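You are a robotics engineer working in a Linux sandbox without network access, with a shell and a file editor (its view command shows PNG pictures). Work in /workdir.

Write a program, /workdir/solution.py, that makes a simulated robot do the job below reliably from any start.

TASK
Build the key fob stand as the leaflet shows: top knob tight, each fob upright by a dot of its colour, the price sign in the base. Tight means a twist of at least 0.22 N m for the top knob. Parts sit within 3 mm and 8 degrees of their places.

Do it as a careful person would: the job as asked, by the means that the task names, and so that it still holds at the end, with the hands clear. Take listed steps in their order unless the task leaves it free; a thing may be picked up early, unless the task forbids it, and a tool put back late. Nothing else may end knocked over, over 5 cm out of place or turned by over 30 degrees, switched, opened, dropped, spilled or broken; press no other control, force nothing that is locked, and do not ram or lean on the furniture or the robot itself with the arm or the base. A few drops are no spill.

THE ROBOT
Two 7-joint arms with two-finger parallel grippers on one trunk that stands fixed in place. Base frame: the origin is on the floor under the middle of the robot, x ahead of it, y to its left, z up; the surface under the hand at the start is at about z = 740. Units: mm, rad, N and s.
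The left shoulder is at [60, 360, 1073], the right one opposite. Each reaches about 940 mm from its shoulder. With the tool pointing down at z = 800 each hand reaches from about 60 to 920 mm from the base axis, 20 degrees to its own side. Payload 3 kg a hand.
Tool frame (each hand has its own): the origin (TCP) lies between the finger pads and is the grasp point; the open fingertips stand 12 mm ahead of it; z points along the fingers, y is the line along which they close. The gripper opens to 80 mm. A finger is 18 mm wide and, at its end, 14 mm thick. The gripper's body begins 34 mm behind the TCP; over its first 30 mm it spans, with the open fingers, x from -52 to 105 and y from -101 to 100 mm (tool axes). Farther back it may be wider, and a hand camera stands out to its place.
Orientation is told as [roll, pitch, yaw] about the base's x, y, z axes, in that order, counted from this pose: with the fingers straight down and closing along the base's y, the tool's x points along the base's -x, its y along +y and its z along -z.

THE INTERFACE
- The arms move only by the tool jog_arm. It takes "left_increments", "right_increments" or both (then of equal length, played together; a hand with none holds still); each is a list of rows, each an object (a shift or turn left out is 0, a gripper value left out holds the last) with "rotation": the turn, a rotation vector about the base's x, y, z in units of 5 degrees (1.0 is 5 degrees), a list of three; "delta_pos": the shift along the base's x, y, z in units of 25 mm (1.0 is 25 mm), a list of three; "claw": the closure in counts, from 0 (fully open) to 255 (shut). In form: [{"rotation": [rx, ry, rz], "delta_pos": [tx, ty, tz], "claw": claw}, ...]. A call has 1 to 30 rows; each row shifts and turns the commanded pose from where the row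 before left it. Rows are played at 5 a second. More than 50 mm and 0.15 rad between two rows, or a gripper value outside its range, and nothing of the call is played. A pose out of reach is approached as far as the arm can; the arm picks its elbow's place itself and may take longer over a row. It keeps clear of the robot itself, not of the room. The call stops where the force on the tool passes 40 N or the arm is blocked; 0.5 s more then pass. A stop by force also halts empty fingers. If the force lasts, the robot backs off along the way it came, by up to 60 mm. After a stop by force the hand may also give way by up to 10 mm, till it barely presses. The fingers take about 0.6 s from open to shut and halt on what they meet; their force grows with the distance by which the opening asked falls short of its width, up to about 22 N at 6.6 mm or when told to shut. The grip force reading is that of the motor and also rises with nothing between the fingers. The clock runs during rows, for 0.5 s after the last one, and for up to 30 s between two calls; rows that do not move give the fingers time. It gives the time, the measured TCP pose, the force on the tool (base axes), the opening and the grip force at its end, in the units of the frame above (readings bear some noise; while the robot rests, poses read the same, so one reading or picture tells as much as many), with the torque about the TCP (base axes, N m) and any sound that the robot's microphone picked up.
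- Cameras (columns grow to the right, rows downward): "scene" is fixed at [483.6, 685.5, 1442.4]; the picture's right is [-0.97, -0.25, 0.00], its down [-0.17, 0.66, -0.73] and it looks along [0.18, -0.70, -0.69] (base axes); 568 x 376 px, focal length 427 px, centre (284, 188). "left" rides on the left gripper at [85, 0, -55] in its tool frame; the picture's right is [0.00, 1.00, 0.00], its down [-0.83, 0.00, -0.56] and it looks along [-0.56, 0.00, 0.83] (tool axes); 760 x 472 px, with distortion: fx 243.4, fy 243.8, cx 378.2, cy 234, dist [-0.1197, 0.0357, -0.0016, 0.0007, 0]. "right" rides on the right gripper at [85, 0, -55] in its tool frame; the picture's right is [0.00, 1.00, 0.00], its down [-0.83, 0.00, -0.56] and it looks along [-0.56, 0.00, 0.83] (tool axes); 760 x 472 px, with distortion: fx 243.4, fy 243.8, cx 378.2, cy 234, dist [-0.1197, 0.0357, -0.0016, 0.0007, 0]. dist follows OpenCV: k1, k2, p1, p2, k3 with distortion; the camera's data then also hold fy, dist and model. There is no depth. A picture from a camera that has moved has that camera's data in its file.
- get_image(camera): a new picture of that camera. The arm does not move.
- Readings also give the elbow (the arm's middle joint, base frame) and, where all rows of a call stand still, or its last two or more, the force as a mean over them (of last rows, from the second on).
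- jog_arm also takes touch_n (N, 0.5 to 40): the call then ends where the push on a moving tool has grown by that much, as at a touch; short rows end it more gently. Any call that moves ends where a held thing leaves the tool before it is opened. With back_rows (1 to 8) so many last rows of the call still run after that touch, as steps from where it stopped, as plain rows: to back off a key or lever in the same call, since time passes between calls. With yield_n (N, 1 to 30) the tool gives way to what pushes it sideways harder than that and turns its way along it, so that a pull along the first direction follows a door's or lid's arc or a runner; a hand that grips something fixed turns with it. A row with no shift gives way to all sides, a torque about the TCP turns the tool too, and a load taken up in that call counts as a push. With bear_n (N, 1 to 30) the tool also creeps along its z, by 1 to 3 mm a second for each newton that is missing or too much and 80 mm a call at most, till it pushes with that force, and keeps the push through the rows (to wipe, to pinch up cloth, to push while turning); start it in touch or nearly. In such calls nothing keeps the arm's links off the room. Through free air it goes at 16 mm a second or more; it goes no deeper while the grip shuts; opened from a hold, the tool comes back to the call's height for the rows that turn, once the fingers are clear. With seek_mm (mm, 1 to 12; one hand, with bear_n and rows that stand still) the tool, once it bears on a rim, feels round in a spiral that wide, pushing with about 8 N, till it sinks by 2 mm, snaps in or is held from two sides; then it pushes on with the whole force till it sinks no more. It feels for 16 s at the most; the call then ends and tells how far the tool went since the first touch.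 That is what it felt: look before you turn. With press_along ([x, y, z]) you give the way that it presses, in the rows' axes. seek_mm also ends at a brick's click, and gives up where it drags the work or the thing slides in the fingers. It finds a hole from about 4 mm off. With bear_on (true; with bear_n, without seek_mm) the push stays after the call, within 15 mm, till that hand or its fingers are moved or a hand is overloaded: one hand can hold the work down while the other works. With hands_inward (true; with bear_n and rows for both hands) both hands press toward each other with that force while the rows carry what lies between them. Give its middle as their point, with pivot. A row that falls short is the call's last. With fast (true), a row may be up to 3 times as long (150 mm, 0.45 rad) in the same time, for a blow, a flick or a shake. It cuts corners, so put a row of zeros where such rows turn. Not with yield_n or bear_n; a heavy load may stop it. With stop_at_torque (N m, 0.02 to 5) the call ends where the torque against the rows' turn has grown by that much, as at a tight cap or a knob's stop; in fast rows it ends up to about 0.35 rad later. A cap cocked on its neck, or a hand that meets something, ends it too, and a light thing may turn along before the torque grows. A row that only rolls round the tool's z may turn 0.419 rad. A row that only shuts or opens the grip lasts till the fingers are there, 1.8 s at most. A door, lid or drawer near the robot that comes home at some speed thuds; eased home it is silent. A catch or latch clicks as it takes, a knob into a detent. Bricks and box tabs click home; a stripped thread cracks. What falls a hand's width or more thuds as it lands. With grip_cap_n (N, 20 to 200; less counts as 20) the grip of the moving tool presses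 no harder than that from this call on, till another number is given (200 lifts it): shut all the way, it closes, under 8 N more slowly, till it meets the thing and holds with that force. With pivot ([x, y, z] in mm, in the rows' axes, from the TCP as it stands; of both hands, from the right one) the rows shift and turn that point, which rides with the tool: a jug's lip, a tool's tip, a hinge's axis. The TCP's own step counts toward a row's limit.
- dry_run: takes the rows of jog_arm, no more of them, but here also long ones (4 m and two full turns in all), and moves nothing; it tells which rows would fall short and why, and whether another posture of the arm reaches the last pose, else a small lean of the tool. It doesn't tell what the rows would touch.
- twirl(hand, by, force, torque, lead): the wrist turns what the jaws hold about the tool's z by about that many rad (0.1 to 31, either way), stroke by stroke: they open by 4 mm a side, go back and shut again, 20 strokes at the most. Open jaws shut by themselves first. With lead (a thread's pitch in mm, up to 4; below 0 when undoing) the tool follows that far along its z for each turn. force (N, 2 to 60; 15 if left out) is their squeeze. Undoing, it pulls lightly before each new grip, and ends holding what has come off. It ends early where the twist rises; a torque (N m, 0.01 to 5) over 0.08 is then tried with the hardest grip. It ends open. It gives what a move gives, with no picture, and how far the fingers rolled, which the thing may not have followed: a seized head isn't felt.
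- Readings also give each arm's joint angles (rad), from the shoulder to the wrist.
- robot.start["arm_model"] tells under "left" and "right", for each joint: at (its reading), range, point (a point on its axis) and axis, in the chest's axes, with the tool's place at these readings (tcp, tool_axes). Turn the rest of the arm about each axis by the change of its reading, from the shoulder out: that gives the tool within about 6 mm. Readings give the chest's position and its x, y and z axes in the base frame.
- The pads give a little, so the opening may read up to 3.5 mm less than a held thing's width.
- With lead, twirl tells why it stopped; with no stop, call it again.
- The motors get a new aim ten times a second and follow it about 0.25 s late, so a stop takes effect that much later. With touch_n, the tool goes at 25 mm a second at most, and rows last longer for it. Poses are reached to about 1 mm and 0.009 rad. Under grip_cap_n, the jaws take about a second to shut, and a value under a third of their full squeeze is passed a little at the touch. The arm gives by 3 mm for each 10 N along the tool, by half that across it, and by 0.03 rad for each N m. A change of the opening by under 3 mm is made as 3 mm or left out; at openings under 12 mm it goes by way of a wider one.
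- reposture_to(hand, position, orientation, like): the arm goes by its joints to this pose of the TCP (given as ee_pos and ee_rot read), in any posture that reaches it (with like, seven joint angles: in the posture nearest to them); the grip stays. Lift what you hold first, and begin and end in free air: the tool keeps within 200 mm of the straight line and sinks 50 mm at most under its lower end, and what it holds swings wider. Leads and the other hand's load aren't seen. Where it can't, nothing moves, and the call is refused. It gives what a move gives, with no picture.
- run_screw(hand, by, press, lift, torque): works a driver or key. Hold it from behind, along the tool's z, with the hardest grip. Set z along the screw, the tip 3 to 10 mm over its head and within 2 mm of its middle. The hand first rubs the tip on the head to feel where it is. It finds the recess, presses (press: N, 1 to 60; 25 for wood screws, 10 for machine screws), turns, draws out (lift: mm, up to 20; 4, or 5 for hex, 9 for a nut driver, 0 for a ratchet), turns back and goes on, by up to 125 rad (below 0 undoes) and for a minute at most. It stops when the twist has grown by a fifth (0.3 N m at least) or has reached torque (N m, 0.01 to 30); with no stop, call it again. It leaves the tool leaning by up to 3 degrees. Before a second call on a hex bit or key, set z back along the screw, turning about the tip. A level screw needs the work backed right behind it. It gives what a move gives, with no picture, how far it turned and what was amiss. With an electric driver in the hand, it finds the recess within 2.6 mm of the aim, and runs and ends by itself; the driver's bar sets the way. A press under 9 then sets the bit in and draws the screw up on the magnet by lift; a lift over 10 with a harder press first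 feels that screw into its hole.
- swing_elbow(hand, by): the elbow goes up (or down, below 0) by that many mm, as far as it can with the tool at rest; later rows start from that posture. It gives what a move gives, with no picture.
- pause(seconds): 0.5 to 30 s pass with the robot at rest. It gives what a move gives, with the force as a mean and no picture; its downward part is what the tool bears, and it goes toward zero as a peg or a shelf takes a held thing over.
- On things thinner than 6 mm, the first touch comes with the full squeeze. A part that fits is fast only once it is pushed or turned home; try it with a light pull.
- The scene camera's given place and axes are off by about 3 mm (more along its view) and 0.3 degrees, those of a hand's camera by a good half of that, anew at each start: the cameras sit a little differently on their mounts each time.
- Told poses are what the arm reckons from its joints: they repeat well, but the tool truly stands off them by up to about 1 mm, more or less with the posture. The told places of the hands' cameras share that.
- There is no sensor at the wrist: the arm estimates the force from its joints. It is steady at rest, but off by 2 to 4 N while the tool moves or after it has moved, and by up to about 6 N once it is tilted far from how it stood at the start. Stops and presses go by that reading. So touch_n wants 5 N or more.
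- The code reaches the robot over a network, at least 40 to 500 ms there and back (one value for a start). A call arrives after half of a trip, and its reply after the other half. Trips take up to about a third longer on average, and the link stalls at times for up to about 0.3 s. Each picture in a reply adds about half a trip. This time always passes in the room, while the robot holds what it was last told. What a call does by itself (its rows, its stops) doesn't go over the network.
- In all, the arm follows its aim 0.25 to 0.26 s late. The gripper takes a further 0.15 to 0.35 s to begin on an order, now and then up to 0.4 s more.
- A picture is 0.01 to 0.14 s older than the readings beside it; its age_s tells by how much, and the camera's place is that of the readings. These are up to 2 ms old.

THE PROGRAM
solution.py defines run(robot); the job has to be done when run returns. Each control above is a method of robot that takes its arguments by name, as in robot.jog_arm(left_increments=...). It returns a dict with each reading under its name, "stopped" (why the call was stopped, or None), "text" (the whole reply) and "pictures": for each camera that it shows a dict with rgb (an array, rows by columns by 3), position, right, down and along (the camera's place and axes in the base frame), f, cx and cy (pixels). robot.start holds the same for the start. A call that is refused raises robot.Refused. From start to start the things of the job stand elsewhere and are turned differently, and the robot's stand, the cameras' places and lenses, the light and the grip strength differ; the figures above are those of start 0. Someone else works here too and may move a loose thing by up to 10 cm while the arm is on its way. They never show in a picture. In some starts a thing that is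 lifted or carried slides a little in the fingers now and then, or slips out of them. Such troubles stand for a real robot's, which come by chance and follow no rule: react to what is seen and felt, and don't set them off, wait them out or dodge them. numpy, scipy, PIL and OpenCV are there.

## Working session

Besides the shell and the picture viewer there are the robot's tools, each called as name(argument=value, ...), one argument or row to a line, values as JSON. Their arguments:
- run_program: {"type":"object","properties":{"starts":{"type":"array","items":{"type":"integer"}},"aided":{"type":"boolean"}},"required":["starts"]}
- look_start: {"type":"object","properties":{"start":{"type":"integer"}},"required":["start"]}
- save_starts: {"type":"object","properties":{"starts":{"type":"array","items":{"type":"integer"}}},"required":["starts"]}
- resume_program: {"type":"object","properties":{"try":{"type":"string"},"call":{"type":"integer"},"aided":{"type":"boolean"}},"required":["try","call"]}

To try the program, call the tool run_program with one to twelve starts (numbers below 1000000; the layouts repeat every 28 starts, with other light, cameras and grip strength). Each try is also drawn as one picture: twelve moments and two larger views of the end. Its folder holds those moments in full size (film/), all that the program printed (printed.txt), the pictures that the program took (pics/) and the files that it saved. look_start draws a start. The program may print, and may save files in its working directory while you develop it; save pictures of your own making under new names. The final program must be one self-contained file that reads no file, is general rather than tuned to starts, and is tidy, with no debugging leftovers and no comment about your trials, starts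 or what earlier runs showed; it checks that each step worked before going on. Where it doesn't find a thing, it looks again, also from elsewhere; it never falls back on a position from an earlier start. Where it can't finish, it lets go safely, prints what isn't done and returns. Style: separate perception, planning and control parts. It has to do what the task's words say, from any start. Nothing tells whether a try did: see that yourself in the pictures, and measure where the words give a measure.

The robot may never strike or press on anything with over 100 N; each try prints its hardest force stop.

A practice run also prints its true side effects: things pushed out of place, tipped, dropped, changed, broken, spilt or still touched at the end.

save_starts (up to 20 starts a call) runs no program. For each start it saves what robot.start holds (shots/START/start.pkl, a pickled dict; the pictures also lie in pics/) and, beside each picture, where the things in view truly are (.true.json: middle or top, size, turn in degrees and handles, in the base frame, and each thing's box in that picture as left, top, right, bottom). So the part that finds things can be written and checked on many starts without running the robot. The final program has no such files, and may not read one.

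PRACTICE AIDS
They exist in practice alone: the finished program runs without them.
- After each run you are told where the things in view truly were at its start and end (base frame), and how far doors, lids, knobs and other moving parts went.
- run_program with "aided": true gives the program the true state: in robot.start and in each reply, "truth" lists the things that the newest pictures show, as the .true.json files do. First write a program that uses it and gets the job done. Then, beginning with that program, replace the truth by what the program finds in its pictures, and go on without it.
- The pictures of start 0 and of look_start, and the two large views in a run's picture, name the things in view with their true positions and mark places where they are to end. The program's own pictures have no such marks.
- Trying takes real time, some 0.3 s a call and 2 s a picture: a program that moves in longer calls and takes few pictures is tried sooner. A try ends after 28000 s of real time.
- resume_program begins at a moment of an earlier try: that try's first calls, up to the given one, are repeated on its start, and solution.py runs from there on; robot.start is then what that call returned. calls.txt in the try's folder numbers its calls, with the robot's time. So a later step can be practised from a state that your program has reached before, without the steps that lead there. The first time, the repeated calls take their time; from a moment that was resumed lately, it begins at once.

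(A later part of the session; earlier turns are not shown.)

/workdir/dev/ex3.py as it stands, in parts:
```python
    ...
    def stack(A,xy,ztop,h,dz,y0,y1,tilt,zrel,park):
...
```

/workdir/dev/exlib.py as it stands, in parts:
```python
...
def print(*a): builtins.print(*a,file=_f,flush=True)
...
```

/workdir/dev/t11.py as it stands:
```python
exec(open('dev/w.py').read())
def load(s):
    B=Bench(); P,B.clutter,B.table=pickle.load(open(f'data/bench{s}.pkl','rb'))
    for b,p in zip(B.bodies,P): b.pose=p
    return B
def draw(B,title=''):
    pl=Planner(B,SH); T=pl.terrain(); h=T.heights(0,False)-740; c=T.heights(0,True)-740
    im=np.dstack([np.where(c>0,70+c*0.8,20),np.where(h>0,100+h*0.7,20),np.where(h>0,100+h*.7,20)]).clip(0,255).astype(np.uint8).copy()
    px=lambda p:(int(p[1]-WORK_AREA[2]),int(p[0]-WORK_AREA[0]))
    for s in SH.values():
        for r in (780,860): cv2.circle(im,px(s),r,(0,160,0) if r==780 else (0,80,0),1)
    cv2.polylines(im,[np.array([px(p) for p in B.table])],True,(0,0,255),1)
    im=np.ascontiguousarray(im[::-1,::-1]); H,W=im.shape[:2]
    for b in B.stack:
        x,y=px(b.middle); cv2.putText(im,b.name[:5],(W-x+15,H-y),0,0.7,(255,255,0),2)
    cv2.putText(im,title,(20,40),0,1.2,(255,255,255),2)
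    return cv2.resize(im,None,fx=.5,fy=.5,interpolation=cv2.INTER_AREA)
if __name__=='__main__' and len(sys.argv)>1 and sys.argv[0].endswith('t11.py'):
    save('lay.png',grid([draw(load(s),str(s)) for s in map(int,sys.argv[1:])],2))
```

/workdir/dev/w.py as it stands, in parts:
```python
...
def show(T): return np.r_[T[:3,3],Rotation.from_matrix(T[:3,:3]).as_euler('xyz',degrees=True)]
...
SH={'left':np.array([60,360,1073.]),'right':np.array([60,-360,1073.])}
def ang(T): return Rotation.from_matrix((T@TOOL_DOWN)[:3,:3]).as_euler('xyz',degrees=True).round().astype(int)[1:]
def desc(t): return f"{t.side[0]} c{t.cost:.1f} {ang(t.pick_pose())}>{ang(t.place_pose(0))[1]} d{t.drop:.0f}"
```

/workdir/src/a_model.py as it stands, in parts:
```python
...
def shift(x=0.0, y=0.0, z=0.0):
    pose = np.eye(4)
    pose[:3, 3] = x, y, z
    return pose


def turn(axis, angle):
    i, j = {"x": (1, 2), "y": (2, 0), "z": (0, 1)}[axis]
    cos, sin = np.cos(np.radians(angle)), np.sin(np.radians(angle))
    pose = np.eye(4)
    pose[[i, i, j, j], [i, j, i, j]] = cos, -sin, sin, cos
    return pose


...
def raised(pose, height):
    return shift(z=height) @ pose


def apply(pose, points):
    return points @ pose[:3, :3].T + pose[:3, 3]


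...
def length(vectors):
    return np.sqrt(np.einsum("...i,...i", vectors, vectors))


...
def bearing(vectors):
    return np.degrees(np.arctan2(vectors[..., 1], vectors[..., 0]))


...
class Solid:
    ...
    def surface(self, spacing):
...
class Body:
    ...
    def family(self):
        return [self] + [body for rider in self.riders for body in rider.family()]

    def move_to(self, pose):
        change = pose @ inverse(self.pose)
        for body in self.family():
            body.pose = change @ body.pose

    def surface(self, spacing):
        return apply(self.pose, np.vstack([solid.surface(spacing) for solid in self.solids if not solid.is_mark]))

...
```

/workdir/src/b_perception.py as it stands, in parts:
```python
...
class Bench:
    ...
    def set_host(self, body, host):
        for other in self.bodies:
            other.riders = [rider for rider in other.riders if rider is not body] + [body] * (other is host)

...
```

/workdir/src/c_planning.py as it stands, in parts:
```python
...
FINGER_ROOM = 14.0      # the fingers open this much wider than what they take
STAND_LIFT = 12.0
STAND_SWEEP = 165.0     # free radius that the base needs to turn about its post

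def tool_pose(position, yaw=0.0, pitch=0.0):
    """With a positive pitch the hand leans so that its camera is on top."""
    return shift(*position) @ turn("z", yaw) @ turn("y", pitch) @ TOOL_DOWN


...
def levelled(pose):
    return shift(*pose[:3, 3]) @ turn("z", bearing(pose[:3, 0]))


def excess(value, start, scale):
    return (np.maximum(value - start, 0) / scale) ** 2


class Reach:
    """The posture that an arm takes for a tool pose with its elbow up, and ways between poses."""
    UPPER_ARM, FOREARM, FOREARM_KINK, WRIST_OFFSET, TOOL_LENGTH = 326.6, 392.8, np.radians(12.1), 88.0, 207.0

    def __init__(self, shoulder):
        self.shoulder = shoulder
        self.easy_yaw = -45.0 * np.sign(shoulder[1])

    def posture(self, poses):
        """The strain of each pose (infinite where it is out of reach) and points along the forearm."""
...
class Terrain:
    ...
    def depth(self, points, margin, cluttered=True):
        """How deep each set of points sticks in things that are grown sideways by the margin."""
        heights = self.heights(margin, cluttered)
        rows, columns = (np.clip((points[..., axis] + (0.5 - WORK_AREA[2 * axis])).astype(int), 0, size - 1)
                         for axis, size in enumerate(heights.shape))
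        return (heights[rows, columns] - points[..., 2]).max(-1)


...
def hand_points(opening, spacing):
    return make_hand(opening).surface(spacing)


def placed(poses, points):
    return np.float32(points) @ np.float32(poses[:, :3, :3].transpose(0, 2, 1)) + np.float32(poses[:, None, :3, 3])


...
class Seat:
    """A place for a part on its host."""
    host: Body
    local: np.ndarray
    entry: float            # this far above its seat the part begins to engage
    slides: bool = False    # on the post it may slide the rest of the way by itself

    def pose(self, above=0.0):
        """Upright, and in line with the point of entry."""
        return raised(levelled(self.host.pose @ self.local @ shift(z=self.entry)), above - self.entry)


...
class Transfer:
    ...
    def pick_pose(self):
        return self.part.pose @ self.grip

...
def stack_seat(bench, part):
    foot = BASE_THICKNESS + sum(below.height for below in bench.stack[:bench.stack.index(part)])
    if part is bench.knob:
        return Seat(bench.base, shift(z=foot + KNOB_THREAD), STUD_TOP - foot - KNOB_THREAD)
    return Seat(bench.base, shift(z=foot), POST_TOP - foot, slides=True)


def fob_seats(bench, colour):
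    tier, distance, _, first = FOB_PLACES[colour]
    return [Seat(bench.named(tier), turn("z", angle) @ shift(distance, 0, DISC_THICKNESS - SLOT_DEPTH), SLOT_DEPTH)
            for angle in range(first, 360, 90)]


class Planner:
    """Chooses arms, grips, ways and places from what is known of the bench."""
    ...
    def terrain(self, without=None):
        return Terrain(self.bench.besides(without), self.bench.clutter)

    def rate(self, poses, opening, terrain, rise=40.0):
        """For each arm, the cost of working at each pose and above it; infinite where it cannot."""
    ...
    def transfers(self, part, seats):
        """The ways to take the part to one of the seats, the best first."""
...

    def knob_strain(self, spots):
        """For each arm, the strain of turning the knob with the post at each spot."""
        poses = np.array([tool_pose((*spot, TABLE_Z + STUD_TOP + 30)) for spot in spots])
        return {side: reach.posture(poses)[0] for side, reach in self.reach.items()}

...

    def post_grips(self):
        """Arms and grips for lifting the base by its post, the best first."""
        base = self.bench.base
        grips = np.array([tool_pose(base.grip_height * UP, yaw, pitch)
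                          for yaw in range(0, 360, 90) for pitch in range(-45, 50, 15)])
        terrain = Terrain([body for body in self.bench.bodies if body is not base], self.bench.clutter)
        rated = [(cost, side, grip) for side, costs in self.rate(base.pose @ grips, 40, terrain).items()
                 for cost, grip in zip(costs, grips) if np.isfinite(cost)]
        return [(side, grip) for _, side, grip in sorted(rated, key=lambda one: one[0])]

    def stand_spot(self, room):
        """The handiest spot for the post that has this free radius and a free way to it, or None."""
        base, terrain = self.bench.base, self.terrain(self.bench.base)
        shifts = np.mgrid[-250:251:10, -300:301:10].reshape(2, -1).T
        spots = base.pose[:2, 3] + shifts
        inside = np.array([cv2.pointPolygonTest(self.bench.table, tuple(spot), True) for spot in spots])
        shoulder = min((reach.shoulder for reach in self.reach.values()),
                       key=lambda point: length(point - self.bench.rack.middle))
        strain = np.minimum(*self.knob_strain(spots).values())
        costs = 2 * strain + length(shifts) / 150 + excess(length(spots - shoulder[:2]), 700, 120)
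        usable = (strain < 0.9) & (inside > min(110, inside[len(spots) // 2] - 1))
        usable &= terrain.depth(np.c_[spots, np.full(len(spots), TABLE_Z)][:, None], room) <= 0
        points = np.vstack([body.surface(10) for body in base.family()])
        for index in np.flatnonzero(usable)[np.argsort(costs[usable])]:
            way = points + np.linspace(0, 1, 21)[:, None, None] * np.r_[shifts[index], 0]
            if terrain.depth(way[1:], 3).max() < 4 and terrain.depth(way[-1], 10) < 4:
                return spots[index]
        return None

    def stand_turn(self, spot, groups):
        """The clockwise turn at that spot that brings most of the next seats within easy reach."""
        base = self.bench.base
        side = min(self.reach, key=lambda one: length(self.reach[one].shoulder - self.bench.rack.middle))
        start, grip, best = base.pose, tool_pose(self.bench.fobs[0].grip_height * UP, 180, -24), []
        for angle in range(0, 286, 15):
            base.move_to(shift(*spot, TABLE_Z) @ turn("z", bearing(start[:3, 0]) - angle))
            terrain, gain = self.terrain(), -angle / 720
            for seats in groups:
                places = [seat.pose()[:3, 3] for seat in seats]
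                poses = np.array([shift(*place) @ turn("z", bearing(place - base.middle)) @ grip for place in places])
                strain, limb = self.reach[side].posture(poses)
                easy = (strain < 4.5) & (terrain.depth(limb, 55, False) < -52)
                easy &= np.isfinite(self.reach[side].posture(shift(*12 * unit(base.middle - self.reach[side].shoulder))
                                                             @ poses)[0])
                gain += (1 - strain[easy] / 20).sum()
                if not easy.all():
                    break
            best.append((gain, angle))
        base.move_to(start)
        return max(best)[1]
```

View /workdir/tmp/ortho.png

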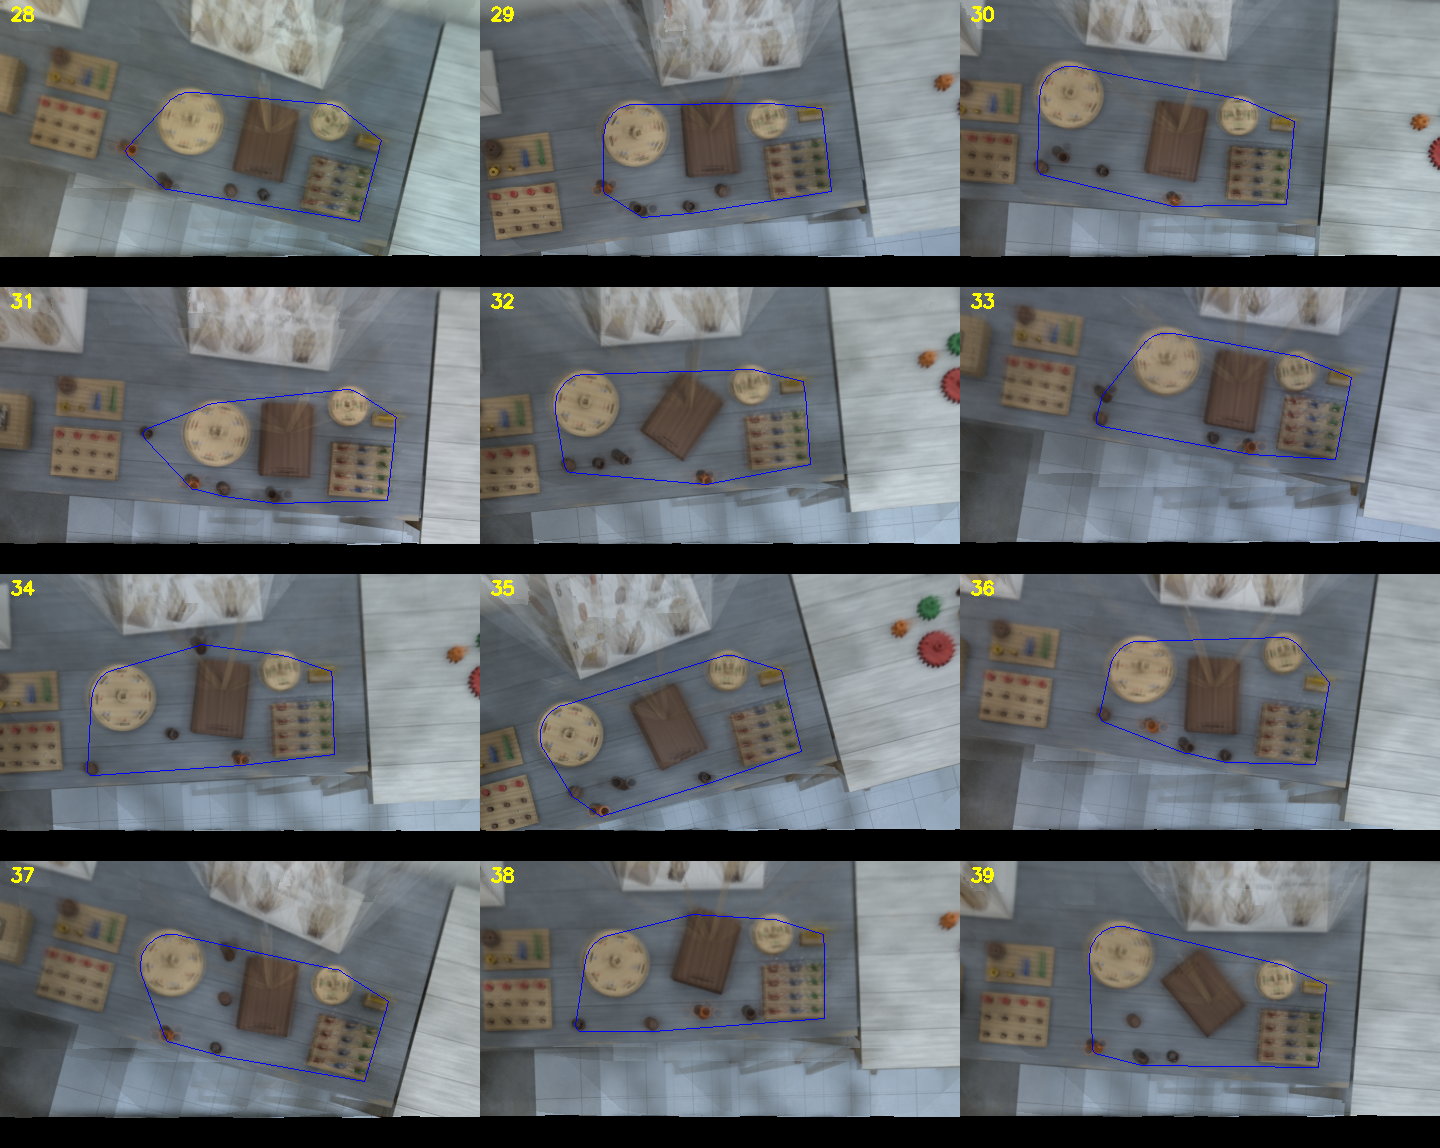

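```bash
cd /workdir && cat > /tmp/a.py <<'E'
import sys; sys.argv=['x']
exec(open('dev/t11.py').read())
B=load(34); pl=Planner(B,SH)
for part in B.stack[:2]:
    part.move_to(stack_seat(B,part).pose()); B.set_host(part,B.base)
part=B.stack[2]; print(show(part.pose),show(B.base.pose)); T=pl.terrain(part)
for pitch in (30,38,45,52,60):
  for yaw in (-60,-45,-30,-15,0):
    P=tool_pose(part.pose[:3,3]+48*UP,yaw,-pitch)[None]; P2=tool_pose(part.pose[:3,3]+48*UP,yaw+180,pitch)[None]
    st,limb=pl.reach['left'].posture(P2)
    print(pitch,yaw,st,length(limb[0,1]-SH['left']).round(),T.depth(limb,55,False),T.depth(placed(P2,hand_points(46,8)),0,False),pl.rate(P2,46,T)['left'],pl.rate(P,46,T)['left'])
E
python3 /tmp/a.py
```

```text
[912.95 144.91 740.     0.    -0.    -0.01] [787.42  80.05 740.    -0.     0.    -6.68]
30 -60 [inf] 739.0 [-146.73] [8.59] [inf] [inf]
30 -45 [inf] 726.0 [-135.86] [8.59] [inf] [inf]
30 -30 [inf] 718.0 [-127.28] [8.59] [inf] [inf]
30 -15 [inf] 716.0 [-123.28] [52.59] [inf] [inf]
30 0 [inf] 718.0 [-126.55] [-1.84] [inf] [inf]
38 -60 [inf] 730.0 [-191.58] [10.58] [inf] [inf]
38 -45 [inf] 716.0 [-119.74] [10.58] [inf] [inf]
38 -30 [inf] 708.0 [-106.07] [10.58] [inf] [inf]
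38 -15 [3.57] 705.0 [-96.97] [78.99] [inf] [inf]
38 0 [2.51] 708.0 [-104.51] [55.35] [inf] [inf]
45 -60 [inf] 725.0 [-178.78] [12.35] [inf] [inf]
45 -45 [inf] 711.0 [-109.78] [12.35] [inf] [inf]
45 -30 [inf] 704.0 [-91.05] [12.35] [inf] [inf]
45 -15 [5.73] 700.0 [-72.23] [91.9] [inf] [inf]
45 0 [3.5] 703.0 [-88.4] [81.29] [inf] [inf]
52 -60 [inf] 721.0 [-166.56] [14.12] [inf] [inf]
52 -45 [2.74] 708.0 [-103.47] [14.12] [inf] [inf]
52 -30 [inf] 704.0 [-84.16] [14.12] [inf] [inf]
52 -15 [5.55] 700.0 [-82.24] [99.57] [inf] [inf]
52 0 [4.64] 704.0 [-115.44] [101.08] [inf] [inf]
60 -60 [inf] 719.0 [-151.5] [16.09] [inf] [inf]
60 -45 [2.2] 706.0 [-98.89] [16.09] [inf] [inf]
60 -30 [6.] 702.0 [-66.14] [16.09] [inf] [inf]
60 -15 [6.04] 705.0 [-51.33] [102.1] [inf] [inf]
60 0 [inf] 719.0 [-16.76] [122.31] [inf] [inf]
```

```bash
cd /workdir && cat dev/ex4.py dev/ex5.py | head -120; grep -v "^    err" runs/008_start3/printed.txt runs/008_start3/log.txt 2>/dev/null | cut -c1-260 | head -90
```

```text
def run(robot):
    L=Arm(robot,'left'); A=Arm(robot,'right')
    post=np.array([703.3,-113.])
    R=rpy(0,0,40)
    A.go([500,-150,1050],R,claw=80); A.go([531,76,1000],R); A.go([531,76,850],R); A.pic(); A.go([531,76,755]); A.jog([{'claw':255}]); A.go([531,76,1000]); A.pic()
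    A.go([*post,1000]); A.go([*post,975]); A.pic()
    A.go([*post,955],touch_n=5); A.pic()
    A.jog([{}]*3,bear_n=5)
    for k in range(3):
        A.jog([{'rotation':[0,0,-4.5]}]*2,bear_n=4,stop_at_torque=0.15)
    A.pic()
    for k in range(3):
        d=A.twirl(by=31,force=30,torque=0.3,lead=1.0); A.pic()
        if 'twist' in d['text'] or 'tight' in d['text']: break
def run(robot):
    A=Arm(robot,'right')
    post=np.array([702.,-114.])
    A.go([*post,1010],claw=130); A.go([600,-200,1000],rpy(0,0,0))
    def fob(xy,ang,r,ztop,y):
        R=rpy(0,-22,-4); g=np.array([*xy,782.])
        A.go(g+[0,0,150],R,claw=125); A.go(g+[0,0,50],R); A.pic(); A.go(g,R,touch_n=6); A.pic(); A.jog([{'claw':255}]); A.pic()
        A.go(g+[0,0,30],R); A.go(g+[0,0,150],R); A.pic()
        a=np.radians(ang); u=np.array([np.cos(a),np.sin(a),0]); s=np.array([*post,ztop])+r*u; R=rpy(0,-22,ang-180)
        A.go(s+u*50+[0,0,130],R); A.go(s+[0,0,38+25],R); A.go(s+[0,0,38+4],R); A.pic()
        d=A.go(s+[0,0,38-14],R,touch_n=5); A.pic()
        A.jog([{'claw':125}]); A.pic(); A.go(s+u*20+[0,0,38+40],R); A.go(s+u*60+[0,0,38+90],R); A.pic()
    fob((530,-263),176,75.7,800,0)
    fob((570,-265.8),266,75.7,800,0)
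    fob((520.5,-387),176,40,884,0)
    R=rpy(0,0,41+90)
    A.go([620,-150,1020],rpy(0,0,0),claw=80); A.go([*post,1020],R); A.go([*post,958],R); A.jog([{'claw':255}]); A.pic()
    for k in range(8): A.go([*post,958],rpy(0,0,131-1.5*(k+1)))
    for k in range(2): A.go([*post,958],rpy(0,0,119-20*(k+1)))
    A.pic()
    R=A.cR
    for k in range(8): A.go([*post,958+2*(k+1)],R)
    A.pic()
    A.go([*post,974],rpy(0,0,41)); A.go([690,-30,974],step=15); A.pic()
    A.go([690,-30,955],touch_n=12); A.jog([{'claw':80}]); A.pic(); A.go([690,-30,1050]); A.pic()
runs/008_start3/log.txt:right t 404.5 p [ 701.5 -113.6 1009.9] rot [ 0.4   0.4  84.91] F [0.  1.2 2. ] T [-0.04  0.3  -0.04] w 38.9 g 0.0 stop None [] 1.1s
runs/008_start3/log.txt:right t 407.7 p [ 600.2 -200.3 1000.2] rot [ 0.23 -0.11 -0.11] F [0.4 1.  3.5] T [-0.09  0.23 -0.07] w 38.9 g 0.0 stop None [] 1.9s
runs/008_start3/log.txt:right t 409.3 p [ 529.2 -263.3  932.7] rot [  0.11 -22.    -4.07] F [ 0.2  4.4 -0.1] T [-0.41  0.08 -0.3 ] w 42.0 g 0.2 stop None [] 0.9s
runs/008_start3/log.txt:right t 410.7 p [ 529.7 -263.5  832.8] rot [  0.   -22.4   -4.13] F [ 0.   3.1 -1.6] T [-0.39  0.08 -0.26] w 42.0 g 0.1 stop None [] 0.8s
runs/008_start3/log.txt:pic 0.8s
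runs/008_start3/log.txt:right t 413.9 p [ 530.  -262.8  782.6] rot [  0.   -22.17  -4.13] F [ 0.5  2.8 -1.4] T [-0.32  0.15 -0.06] w 42.0 g 0.1 stop None [] 2.3s
runs/008_start3/log.txt:pic 0.8s
runs/008_start3/log.txt:right t 416.3 p [ 530.  -263.1  782.6] rot [  0.   -22.17  -4.13] F [ 0.6  2.7 -1.5] T [-0.31  0.16 -0.06] w 27.0 g 42.5 stop None [] 1.8s
runs/008_start3/log.txt:pic 0.9s
runs/008_start3/log.txt:right t 417.8 p [ 529.7 -263.9  812.2] rot [  0.   -22.17  -4.13] F [-1.5  3.2 -0.9] T [-0.36  0.17 -0.2 ] w 27.0 g 42.3 stop None [] 1.4s
runs/008_start3/log.txt:right t 419.2 p [ 530.3 -263.8  932.6] rot [  0.   -22.29  -4.07] F [-0.7  5.1 -2. ] T [-0.36  0.06 -0.34] w 27.0 g 42.4 stop None [] 1.8s
runs/008_start3/log.txt:pic 1.3s
runs/008_start3/log.txt:right t 421.4 p [ 575.6 -105.   930.4] rot [  0.   -22.29  -4.07] F [-0.5  2.9 -0.6] T [-0.26  0.06 -0.07] w 27.0 g 43.7 stop None [] 3.0s
runs/008_start3/log.txt:right t 422.8 p [ 626.  -108.8  863.5] rot [  0.11 -22.29  -4.07] F [-0.3  3.  -1.3] T [-0.4  0.1 -0.1] w 27.0 g 42.8 stop None [] 2.0s
runs/008_start3/log.txt:right t 423.8 p [ 626.2 -109.1  842.4] rot [  0.11 -22.29  -4.07] F [-1.4  2.9 -1.8] T [-0.27 -0.02 -0.18] w 27.0 g 43.5 stop None [] 1.2s
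runs/008_start3/log.txt:pic 1.4s
runs/008_start3/log.txt:right t 426.1 p [ 626.7 -108.9  827.1] rot [  0.   -22.29  -4.07] F [0.2 2.  0.2] T [-0.11  0.23 -0.05] w 27.0 g 43.0 stop stopped in row 1 (right hand): the force on the tool changed by as much as was asked; the commanded pose now lies
runs/008_start3/log.txt:      + stopped in row 1 (right hand) the force on the tool changed by as much as was asked; the commanded pose now lies on the row's line, as far along as the tool got
runs/008_start3/log.txt:pic 2.2s
runs/008_start3/log.txt:right t 427.8 p [ 626.7 -108.9  827.1] rot [  0.   -22.29  -4.07] F [ 0.4  1.6 -0.1] T [-0.11  0.25 -0.06] w 40.9 g 0.1 stop None [] 7.9s
runs/008_start3/log.txt:pic 2.0s
runs/008_start3/log.txt:right t 429.6 p [ 605.6 -107.8  877.3] rot [ -0.23 -21.83  -4.01] F [-1.9  2.4 -0.2] T [-0.22 -0.02 -0.26] w 40.9 g 0.1 stop None [] 5.0s
runs/008_start3/log.txt:right t 431.0 p [ 566.  -104.7  927.7] rot [ -0.23 -21.83  -4.01] F [-2.5  3.3 -0.9] T [-0.32 -0.18 -0.19] w 40.9 g 0.0 stop None [] 1.5s
runs/008_start3/log.txt:pic 1.0s
runs/008_start3/log.txt:right t 433.2 p [ 569.1 -266.4  931.6] rot [  0.   -21.83  -4.01] F [-1.4  2.1 -1. ] T [-0.19 -0.06 -0.13] w 40.9 g 0.1 stop None [] 1.3s
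runs/008_start3/log.txt:right t 434.6 p [ 569.4 -266.1  832.4] rot [ -0.23 -21.89  -4.01] F [ 0.3  2.1 -1.3] T [-0.25  0.14 -0.12] w 40.9 g 0.0 stop None [] 0.9s
runs/008_start3/log.txt:pic 0.9s
runs/008_start3/log.txt:right t 437.9 p [ 569.7 -266.2  782. ] rot [ -0.23 -21.83  -4.01] F [0.5 2.7 0.1] T [-0.23  0.19 -0.21] w 40.9 g 0.2 stop None [] 2.2s
runs/008_start3/log.txt:pic 0.9s
runs/008_start3/log.txt:right t 439.8 p [ 569.4 -266.4  781.9] rot [ -0.23 -21.83  -4.01] F [0.3 2.6 0.2] T [-0.23  0.18 -0.21] w 27.0 g 43.0 stop None [] 1.2s
runs/008_start3/log.txt:pic 0.9s
runs/008_start3/log.txt:right t 441.4 p [ 569.5 -266.3  812.5] rot [ -0.23 -21.83  -4.13] F [-1.6  3.5 -0.1] T [-0.32  0.16 -0.09] w 27.0 g 43.1 stop None [] 1.6s
runs/008_start3/log.txt:right t 442.9 p [ 569.3 -265.7  932.2] rot [ -0.23 -21.83  -4.01] F [ 0.3  2.3 -0.6] T [-0.21  0.24 -0.17] w 27.0 g 43.0 stop None [] 1.7s
runs/008_start3/log.txt:pic 1.0s
runs/008_start3/log.txt:right t 446.7 p [ 693.  -240.4  929.4] rot [  0.   -21.6   85.83] F [ 1.2  0.8 -0.8] T [-0.03  0.4  -0.1 ] w 27.0 g 43.2 stop None [] 4.5s
runs/008_start3/log.txt:right t 448.9 p [ 696.8 -190.3  862.9] rot [  0.   -21.6   86.17] F [ 0.4  1.  -0.2] T [-0.11  0.18 -0.14] w 27.0 g 42.9 stop None [] 2.5s
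runs/008_start3/log.txt:right t 449.9 p [ 697. -190.  842.] rot [  0.   -21.6   86.17] F [1.  3.7 1.4] T [-0.48  0.4  -0.18] w 27.0 g 43.0 stop None [] 1.3s
runs/008_start3/log.txt:pic 1.0s
runs/008_start3/log.txt:right t 452.1 p [ 696.6 -190.6  827.2] rot [  0.   -21.72  86.12] F [0.4 3.9 0.4] T [-0.34  0.36 -0.21] w 27.0 g 43.6 stop stopped in row 1 (right hand): the force on the tool changed by as much as was asked; the commanded pose now lies
runs/008_start3/log.txt:      + stopped in row 1 (right hand) the force on the tool changed by as much as was asked; the commanded pose now lies on the row's line, as far along as the tool got
runs/008_start3/log.txt:pic 2.6s
runs/008_start3/log.txt:right t 454.0 p [ 696.6 -190.7  827.2] rot [  0.   -21.72  86.12] F [0.3 3.5 0.2] T [-0.39  0.33 -0.18] w 40.9 g 0.1 stop None [] 9.2s
runs/008_start3/log.txt:pic 1.9s
runs/008_start3/log.txt:right t 456.4 p [ 695.2 -208.6  876.9] rot [  0.11 -22.12  86.06] F [1.4 1.4 1.1] T [-0.16  0.22 -0.18] w 40.9 g 0.0 stop None [] 5.2s
runs/008_start3/log.txt:right t 457.6 p [ 693.  -248.3  927.4] rot [  0.   -22.17  86.06] F [ 1.9  1.5 -1.1] T [ 0.    0.29 -0.07] w 40.9 g 0.0 stop None [] 1.1s
runs/008_start3/log.txt:pic 1.1s
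runs/008_start3/log.txt:right t 461.5 p [ 521.  -387.   930.9] rot [  0.11 -22.23  -4.3 ] F [-0.4  3.2 -2.4] T [-0.33  0.09 -0.23] w 40.9 g 0.1 stop None [] 2.7s
runs/008_start3/log.txt:right t 464.1 p [ 521.  -386.6  831.3] rot [  0.11 -22.23  -4.13] F [-0.8  1.3 -0.8] T [-0.02  0.07 -0.08] w 40.9 g 0.1 stop None [] 2.5s
runs/008_start3/log.txt:pic 0.9s
runs/008_start3/log.txt:right t 467.4 p [ 521.2 -386.6  781.3] rot [  0.11 -22.12  -4.13] F [-0.4  2.3  0.1] T [-0.26  0.06 -0.07] w 40.9 g 0.1 stop None [] 3.1s
runs/008_start3/log.txt:pic 1.1s
runs/008_start3/log.txt:right t 469.2 p [ 521.1 -386.6  781.3] rot [  0.11 -22.12  -4.13] F [-0.4  2.3  0.1] T [-0.26  0.06 -0.08] w 27.0 g 43.0 stop None [] 1.7s
runs/008_start3/log.txt:pic 0.9s
runs/008_start3/log.txt:right t 470.7 p [ 521.1 -386.6  810.9] rot [  0.11 -22.12  -4.13] F [-1.6  2.6 -1.3] T [-0.25 -0.04 -0.11] w 27.0 g 42.9 stop None [] 1.6s
runs/008_start3/log.txt:right t 472.9 p [ 521.8 -386.7  931. ] rot [  0.   -22.12  -4.13] F [-2.   2.6 -1. ] T [-0.17  0.04 -0.13] w 27.0 g 42.9 stop None [] 2.8s
runs/008_start3/log.txt:pic 0.9s
runs/008_start3/log.txt:right t 476.5 p [ 612.9 -108.3 1012.8] rot [  0.11 -22.12  -4.13] F [ 0.3  2.8 -3.4] T [-0.15 -0.01 -0.18] w 27.0 g 43.2 stop None [] 5.5s
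runs/008_start3/log.txt:right t 477.9 p [ 662.6 -112.3  946.8] rot [  0.11 -22.23  -4.13] F [-1.   2.5 -0.1] T [-0.19 -0.1  -0.28] w 27.0 g 43.3 stop None [] 2.5s
runs/008_start3/log.txt:right t 479.6 p [ 662.5 -111.7  925.3] rot [  0.   -22.12  -4.13] F [-0.6  1.1 -2.8] T [-0.08 -0.05 -0.16] w 27.0 g 42.7 stop None [] 2.9s
runs/008_start3/log.txt:pic 1.0s
runs/008_start3/log.txt:right t 482.0 p [ 663.3 -111.6  909.1] rot [  0.11 -22.12  -4.13] F [-0.6  4.   0.1] T [-0.36  0.19 -0.21] w 27.0 g 43.2 stop stopped in row 1 (right hand): the force on the tool changed by as much as was asked; the commanded pose now l
runs/008_start3/log.txt:      + stopped in row 1 (right hand) the force on the tool changed by as much as was asked; the commanded pose now lies on the row's line, as far along as the tool got
runs/008_start3/log.txt:pic 1.4s
runs/008_start3/log.txt:right t 483.8 p [ 663.4 -111.6  909. ] rot [  0.   -22.12  -4.13] F [-0.5  4.1  0. ] T [-0.35  0.2  -0.21] w 40.9 g 0.0 stop None [] 4.1s
runs/008_start3/log.txt:pic 1.3s
runs/008_start3/log.txt:right t 485.5 p [ 641.4 -110.   961.4] rot [  0.   -21.89  -4.01] F [-0.3  2.7 -1.9] T [-0.24 -0.01 -0.22] w 40.9 g 0.0 stop None [] 2.4s
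runs/008_start3/log.txt:right t 486.7 p [ 602.4 -106.9 1010.9] rot [  0.   -21.89  -3.9 ] F [-1.6  3.5 -1.9] T [-0.5  -0.05 -0.2 ] w 40.9 g 0.0 stop None [] 1.6s
runs/008_start3/log.txt:pic 1.1s
runs/008_start3/log.txt:right t 488.8 p [ 619.6 -149.6 1019.5] rot [0.17 0.29 0.17] F [-0.2  3.   2.1] T [-0.14  0.05 -0.04] w 55.1 g 0.1 stop None [] 2.3s
runs/008_start3/log.txt:right t 493.2 p [ 702.1 -113.9 1019.9] rot [  0.     0.11 130.98] F [1.4 2.  0.3] T [-0.17  0.36 -0.01] w 55.1 g 0.0 stop None [] 5.8s
runs/008_start3/log.txt:right t 494.5 p [ 701.9 -113.2  957.9] rot [  0.     0.11 131.09] F [-0.4  0.9  1.1] T [-0.16  0.2   0.01] w 55.1 g 0.1 stop None [] 1.6s
runs/008_start3/log.txt:right t 496.4 p [ 701.7 -113.7  957.8] rot [  0.11   0.11 131.09] F [-3.9  0.2  2.2] T [-0.25 -0.07  0.01] w 36.0 g 43.3 stop None [] 4.9s
runs/008_start3/log.txt:pic 1.6s
runs/008_start3/log.txt:right t 497.8 p [ 701.5 -113.6  957.8] rot [  0.23   0.11 129.83] F [-1.4  1.8  0.8] T [ 0.42 -0.68  0.17] w 36.0 g 42.6 stop None [] 3.0s
runs/008_start3/log.txt:right t 498.8 p [ 702.1 -113.7  957.7] rot [  0.     0.11 128.4 ] F [-1.2  1.5  2.2] T [-0.51  0.91  0.33] w 36.0 g 42.8 stop None [] 2.5s
runs/008_start3/log.txt:right t 499.9 p [ 702.2 -113.7  957.6] rot [ -0.06   0.17 126.8 ] F [-2.7  1.   1.1] T [ 0.6  -0.74  0.17] w 36.0 g 43.7 stop None [] 2.6s
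runs/008_start3/log.txt:right t 500.9 p [ 702.  -113.8  957.6] rot [ -0.11   0.17 125.42] F [-4.  -1.4  3.4] T [ 0.28 -0.12  0.09] w 36.0 g 42.8 stop None [] 2.5s
runs/008_start3/log.txt:right t 501.9 p [ 701.8 -113.5  957.6] rot [ -0.11   0.17 123.76] F [-4.3  0.   4.6] T [-0.45  0.29 -0.11] w 36.0 g 43.0 stop None [] 2.5s
runs/008_start3/log.txt:right t 502.9 p [ 702.3 -113.2  957.7] rot [ -0.11   0.23 122.44] F [-2.9  2.7  1.8] T [-0.11 -0.14  0.07] w 36.0 g 43.1 stop None [] 2.4s
runs/008_start3/log.txt:right t 503.9 p [ 702.2 -113.4  957.7] rot [ -0.06   0.11 121.01] F [-3.3 -0.6  2.7] T [-0.09  0.26  0.09] w 36.0 g 42.6 stop None [] 3.2s
runs/008_start3/log.txt:right t 504.9 p [ 702.  -113.6  957.7] rot [ -0.11   0.11 119.4 ] F [-0.6  0.8  2.8] T [-0.52  0.97  0.32] w 36.0 g 42.6 stop None [] 2.7s
runs/008_start3/log.txt:right t 506.2 p [ 702.4 -113.6  957.6] rot [-0.4   0.   99.29] F [-0.6  0.5  3.2] T [-0.36  0.92  0.2 ] w 36.0 g 43.2 stop None [] 3.7s
runs/008_start3/log.txt:right t 507.6 p [ 701.9 -113.3  957.5] rot [-0.4   0.11 79.41] F [0.7 2.2 0.6] T [-0.17 -0.72 -0.06] w 36.0 g 43.4 stop None [] 3.5s
runs/008_start3/log.txt:pic 1.5s
runs/008_start3/log.txt:right t 509.1 p [ 701.8 -113.4  957.5] rot [-0.29  0.23 79.3 ] F [ 0.5  0.8 -5. ] T [-0.18 -0.03  0.01] w 36.0 g 42.5 stop None [] 2.8s
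runs/008_start3/log.txt:right t 510.1 p [ 702.  -113.7  957.7] rot [-0.23  0.29 79.3 ] F [  1.    1.  -10.2] T [-0.3   0.07  0.04] w 36.0 g 42.9 stop None [] 2.3s
runs/008_start3/log.txt:right t 511.1 p [ 702.4 -113.9  960.7] rot [-0.29  0.29 79.3 ] F [  1.1   0.8 -11.1] T [-0.32  0.09  0.05] w 36.0 g 42.7 stop None [] 2.5s
runs/008_start3/log.txt:right t 512.1 p [ 702.3 -112.9  962.1] rot [-0.29  0.29 79.3 ] F [  2.1   1.4 -10.7] T [-0.41  0.18  0.05] w 36.0 g 42.7 stop None [] 2.4s
runs/008_start3/log.txt:right t 513.2 p [ 702.6 -113.2  967.4] rot [-0.29  0.29 79.3 ] F [ -0.2   2.1 -10.9] T [-0.43 -0.07  0.02] w 36.0 g 43.4 stop None [] 2.8s
runs/008_start3/log.txt:right t 514.2 p [ 702.9 -113.7  969.1] rot [-0.29  0.29 79.3 ] F [ -1.2   1.3 -10.8] T [-0.35 -0.15  0.01] w 36.0 g 43.2 stop None [] 2.5s
```

```bash
cd /workdir && grep -rh -i "short" runs/*/printed.txt runs/*/log.txt | cut -c1-500 | head -8; python3 - <<'E'
import pickle
s=pickle.load(open('/workdir/shots/5/start.pkl','rb'))
print([k for k in s]); print(s['arm_model']['left']); print(s['chest position'],s['chest axes'])
E
```

```text
{'stopped': None, 'text': 'left hand would fall short: row 2, 3, 4 (row 2: the arm is stretched; short by 3.0 mm and 0.0 rad; another posture of the arm reaches the last pose)', 'left hand would fall short': 'row 2, 3, 4 (row 2: the arm is stretched; short by 3.0 mm and 0.0 rad; another posture of the arm reaches the last pose)', 'pictures': {}}
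['stopped', 'text', 't', 'left_ee_pos', 'left_ee_rot', 'left_contact_force', 'left_wrist_torque', 'left_width', 'left_grasp_force', 'left_joint angles', 'left_elbow', 'right_ee_pos', 'right_ee_rot', 'right_contact_force', 'right_wrist_torque', 'right_width', 'right_grasp_force', 'right_joint angles', 'right_elbow', 'chest position', 'chest axes', 'pictures', 'arm_model']
{'at': [0.55275, -0.25953, 0.16232, 2.33246, 0.0473, 1.06552, 0.68696], 'range': [[-2.86234, 2.86234], [-1.72788, 1.72788], [-2.86234, 2.86234], [0.10472, 3.03687], [-2.86234, 2.86234], [-0.57596, 3.12414], [-3.64774, 2.07694]], 'point': [[60.0, 360.0, 0.0], [60.0, 360.0, 0.0], [-9.0, 402.6, 305.4], [50.9, 349.9, 326.3], [339.2, 108.5, 212.7], [339.2, 108.5, 212.7], [407.2, 52.7, 105.7]], 'axis': [[0.0, 0.0, -1.0], [0.525, 0.8511, 0.0], [0.2184, -0.1347, -0.9665], [0.6511, 0.7578, 0.0415], [-0.6767, 0.555, 0.4838], [0.6342, 0.7732, 0.0002], [-0.0003, 0.0, 1.0]], 'slides': [False, False, False, False, False, False, False], 'tcp': [407.3, 52.7, 5.7], 'tool_axes': [[-1.0, -0.0001, -0.0003], [0.0, 1.0, 0.0], [0.0003, 0.0, -1.0]]}
[-0.1, -0.0, 1072.9] [[1.0, 0.0, 0.0], [0.0, 1.0, 0.0], [0.0, 0.0, 1.0]]
```

```bash
cd /workdir && python3 - <<'E'
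s=open('src/c_planning.py').read()
a=s.index('    def stand_spot(self, room):'); b=s.index('    def stand_turn(')
s=s[:a]+'''    def free_spots(self, spots, terrain, room, inset):
        """Which spots have this free radius and lie this far within the table."""
        inside = np.array([cv2.pointPolygonTest(self.bench.table, tuple(spot), True) for spot in spots])
        return (inside > inset) & (terrain.depth(np.c_[spots, np.full(len(spots), TABLE_Z)][:, None], room) <= 0)

    def table_seats(self, part):
        """Free places for the part on the table, those that both arms reach best first."""
        terrain, radius = self.terrain(part), part.solids[0].half[0]
        spots = np.mgrid[slice(*WORK_AREA[:2], 10), slice(*WORK_AREA[2:], 10)].reshape(2, -1).T
        spots = spots[self.free_spots(spots, terrain, radius + 15, radius)]
        costs = np.max([length(spots - reach.shoulder[:2]) for reach in self.reach.values()], 0)
        costs -= 60 * self.free_spots(spots, terrain, 75, 40)
        return [Seat(None, shift(*spot, TABLE_Z), 0) for spot in thinned(spots, costs, 6)]

    def stand_spots(self, room):
        """Spots for the post that have this free radius and a free way to them, the handiest first."""
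        base, terrain = self.bench.base, self.terrain(self.bench.base)
        here = base.pose[:2, 3]
        spots = here + np.mgrid[-250:251:10, -300:301:10].reshape(2, -1).T
        inset = min(110, cv2.pointPolygonTest(self.bench.table, tuple(here), True) - 1)
        spots = spots[self.free_spots(spots, terrain, room, inset)]
        ways = np.array([shift(*(spot - here)) for spot in spots]).reshape(-1, 4, 4)
        points = np.vstack([body.surface(12) for body in base.family() if body.pose[2, 3] < TABLE_Z + 50])
        free = terrain.depth(placed(ways, points), 10) < 4
        for share in np.linspace(0.1, 0.9, 9):
            free &= terrain.depth(placed(np.eye(4) + share * (ways - np.eye(4)), points), 3) < 4
        spots = spots[free]
        distances = {side: length(spots - reach.shoulder[:2]) for side, reach in self.reach.items()}
        costs = (2 * excess(np.minimum(*distances.values()), UPRIGHT_REACH - 28, 25) + length(spots - here) / 150
                 + excess(distances[self.rack_side()], 700, 120))
        return thinned(spots, costs, 8)

    def assembly_cost(self, parts):
        """What it would take to put these parts on the post where it stands now."""
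        starts, total = [part.pose for part in parts], 0.0
        for part in parts:
            seat = stack_seat(self.bench, part)
            total += min([transfer.cost for transfer in self.transfers(part, [seat])] + [60 if part is parts[0] else 20])
            part.move_to(seat.pose())
        for part, start in zip(parts, starts):
            part.move_to(start)
        return total + (not self.knob_in_reach()) * (10 if len(parts) > 2 else 200)

    def better_spot(self, parts):
        """A spot to which the base should go before these parts are put on its post, or None."""
        base, start = self.bench.base, self.bench.base.pose
        easy = any(transfer.cost < 5 for transfer in self.transfers(parts[0], [stack_seat(self.bench, parts[0])]))
        if len(parts) < 2 or easy and (len(parts) > 2 or self.knob_in_reach()):
            return None
        best, least = None, self.assembly_cost(parts) - 2
        for spot in self.stand_spots(0):
            base.move_to(shift(*(spot - start[:2, 3])) @ start)
            cost = self.assembly_cost(parts)
            if cost < least and self.post_grips():
                best, least = spot, cost
        base.move_to(start)
        return best

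'''+s[b:]
s=s.replace('''        side = min(self.reach, key=lambda one: length(self.reach[one].shoulder - self.bench.rack.middle))
        start, grip''','''        side = self.rack_side()
        start, grip''')
a=s.index('    def knob_strain('); b=s.index('    def post_grips(')
s=s[:a]+'''    def rack_side(self):
        return min(self.reach, key=lambda side: length(self.reach[side].shoulder - self.bench.rack.middle))

    def knob_in_reach(self):
        return any(length((self.bench.base.middle - reach.shoulder)[:2]) < UPRIGHT_REACH for reach in self.reach.values())

    def knob_grip(self, turn_by=0.0, spot=None):
        """The arm and the upright pose for turning the knob clockwise by that much, here and at the spot."""
        point = apply(self.bench.knob.pose, self.bench.knob.grip_height * UP)
        spots = np.array([point[:2], point[:2] if spot is None else spot])
        side = min(self.reach, key=lambda one: (one != self.rack_side())
                   + max(length(spots - self.reach[one].shoulder[:2]).max(), UPRIGHT_REACH - 20))
        reach = self.reach[side]
        return side, tool_pose(point, bearing(point - reach.shoulder) + reach.easy_yaw + turn_by / 2)

'''+s[b:]
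s=s.replace('''STAND_LIFT = 12.0
''','''UPRIGHT_REACH = 780.0   # from the shoulder, of an upright tool at the height of the knob
STAND_LIFT = 12.0
''')
s=s.replace('''class Reach:''','''def thinned(spots, costs, count):
    """The cheapest spots that lie well apart."""
    chosen = []
    for spot in spots[np.argsort(costs)]:
        if len(chosen) < count and all(length(spot - other) > 45 for other in chosen):
            chosen.append(spot)
    return chosen


class Reach:''')
s=s.replace('''    """A place for a part on its host."""''','''    """A place for a part on its host, or on the table."""''')
s=s.replace('''        return raised(levelled(self.host.pose @ self.local @ shift(z=self.entry)), above - self.entry)''','''        pose = self.host.pose @ self.local if self.host else self.local
        return raised(levelled(pose @ shift(z=self.entry)), above - self.entry)''')
open('src/c_planning.py','w').write(s)
E
cat > dev/t10.py <<'E'
exec(open('dev/t11.py').read())
for s in map(int,sys.argv[1:]):
    B=load(s); pl=Planner(B,SH); out=[]; t0=time.time()
    for i,part in enumerate(B.stack):
        spot=pl.better_spot(B.stack[i:])
        if spot is not None: out.append(f'MOVE {spot-B.base.pose[:2,3]} {len(pl.post_grips())}'); B.base.move_to(shift(*(spot-B.base.pose[:2,3]))@B.base.pose)
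        seat=stack_seat(B,part); tr=pl.transfers(part,[seat]); out.append(desc(tr[0]) if tr else 'NONE '+part.name)
        part.move_to(seat.pose(-6*(part is B.knob))); B.set_host(part,B.base)
    print(s,' | '.join(out),pl.knob_in_reach(),'%.1fs'%(time.time()-t0)); out=[]; t0=time.time()
    groups=[([f for f in B.fobs if f.name.startswith(c)],fob_seats(B,c)) for c in FOB_PLACES]+[([B.sign],[Seat(B.base,SIGN_SLOT,SLOT_DEPTH)])]
    turned=False
    while groups:
        parts,seats=groups[0]
        tr=pl.transfers(parts[0],seats)
        if not tr:
            spots=pl.stand_spots(STAND_SWEEP)
            if turned or not spots: out.append(f'STUCK {spots}'); break
            spot=spots[0]
            a=pl.stand_turn(spot,[g[1] for g in groups]); out.append(f'T{a}{(spot-B.base.pose[:2,3]).astype(int)}'); turned=True
            B.base.move_to(shift(*spot,740)@turn('z',bearing(B.base.pose[:3,0])-a)); continue
        turned=False; t=tr[0]; out.append(f'{t.part.name[0]}{t.side[0].upper()}{t.cost:.0f}/{-ang(t.pick_pose())[0]}'); t.part.move_to(t.seat.pose()); B.set_host(t.part,t.seat.host); parts.remove(t.part); seats.remove(t.seat)
        if not seats: groups.pop(0)
    print('    ',*out,'%.1fs'%(time.time()-t0))
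E
python3 dev/t10.py 28 33 34 35 36 38
```

```text
28 r c2.8 [0 0]>1 d145 | l c3.5 [-15 -61]>-59 d111 | r c0.9 [-15  45]>46 d65 | r c0.7 [  0 134]>151 d27 | l c1.0 [  30 -120]>-149 d0 | r c0.4 [0 0]>1 d0 True 2.7s
     rL10/27 rR9/24 rL9/22 T90[ 0 19] rR9/27 bL10/27 bL10/24 bR11/24 T135[0 0] bR9/27 gL2/27 gL3/27 gR6/22 T135[0 0] gR3/22 sR4/27 3.2s
33 r c4.2 [ 30 150]>169 d142 | MOVE [-60.  50.] 12 | l c8.5 [  45 -170]>169 d91 | l c1.4 [  30 -135]>-176 d62 | r c2.1 [ 15 173]>154 d27 | MOVE [ 10. 150.] 22 | l c0.8 [-15 -75]>-71 d0 | l c1.2 [ 15 -75]>-146 d0 True 11.1s
     rL10/27 rR10/24 rR11/24 T60[ -30 -160] rR12/24 bR13/27 bR10/24 T165[0 0] bR10/24 bR12/24 gR6/22 gR6/22 T135[0 0] gR4/22 gR3/22 sR4/18 3.0s
34 l c2.8 [-15 -90]>-82 d145 | l c3.5 [-15 -57]>-67 d111 | MOVE [-100.   40.] 24 | l c8.5 [  45 -165]>-157 d49 | r c1.6 [ 30 163]>143 d24 | l c1.6 [  30 -105]>-112 d0 | l c1.1 [ 15 -60]>-67 d0 True 11.8s
     rL9/27 rR10/24 rR10/24 T60[-10 -20] rR12/24 bL9/27 bR10/24 bR10/24 T75[0 0] bR11/24 gL2/27 gL4/27 gR5/22 gR4/22 T105[0 0] sR3/18 3.6s
35 l c2.8 [15 15]>11 d145 | l c3.5 [   0 -121]>-79 d111 | l c0.9 [15 15]>11 d65 | l c3.5 [  30 -171]>-139 d24 | l c0.8 [15  0]>-4 d0 | l c1.0 [15  0]>-4 d0 True 3.5s
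     rL10/27 rR10/24 rL15/24 T0[-100  -50] rR12/24 bL10/27 bL10/24 bR11/24 bR14/24 gL2/27 gL3/27 gL3/27 gR3/22 sR5/18 3.2s
36 r c3.2 [ 15 120]>177 d145 | l c3.7 [-30 -53]>-48 d108 | r c1.1 [-15  90]>27 d65 | r c2.1 [ 30 160]>147 d24 | MOVE [-90.  10.] 21 | l c0.7 [   0 -135]>-138 d0 | l c0.4 [0 0]>-3 d0 True 7.0s
     rL9/27 rR9/24 T0[ 0 20] rR10/24 T60[0 0] rR10/24 bL9/27 bR10/24 bR10/24 T75[0 0] bR9/27 gL4/27 gR6/22 gR5/22 T105[0 0] gR2/22 sR3/18 3.4s
38 MOVE [-50.  80.] 4 | l c3.7 [ 30 -60]>-152 d142 | l c3.6 [-15 -58]>-17 d111 | l c1.0 [-15 -60]>-32 d65 | MOVE [-20. 150.] 6 | NONE small tier | l c0.8 [  15 -135]>-137 d0 | l c0.9 [ 0 45]>43 d0 True 12.6s
     rL10/27 rL12/24 T150[ -60 -210] rR12/24 rR12/24 bL11/27 bR11/24 T135[0 0] bR13/24 bR12/24 gR6/27 gR6/22 T150[0 0] gR6/22 gR4/22 T180[0 0] sR3/27 3.3s
```

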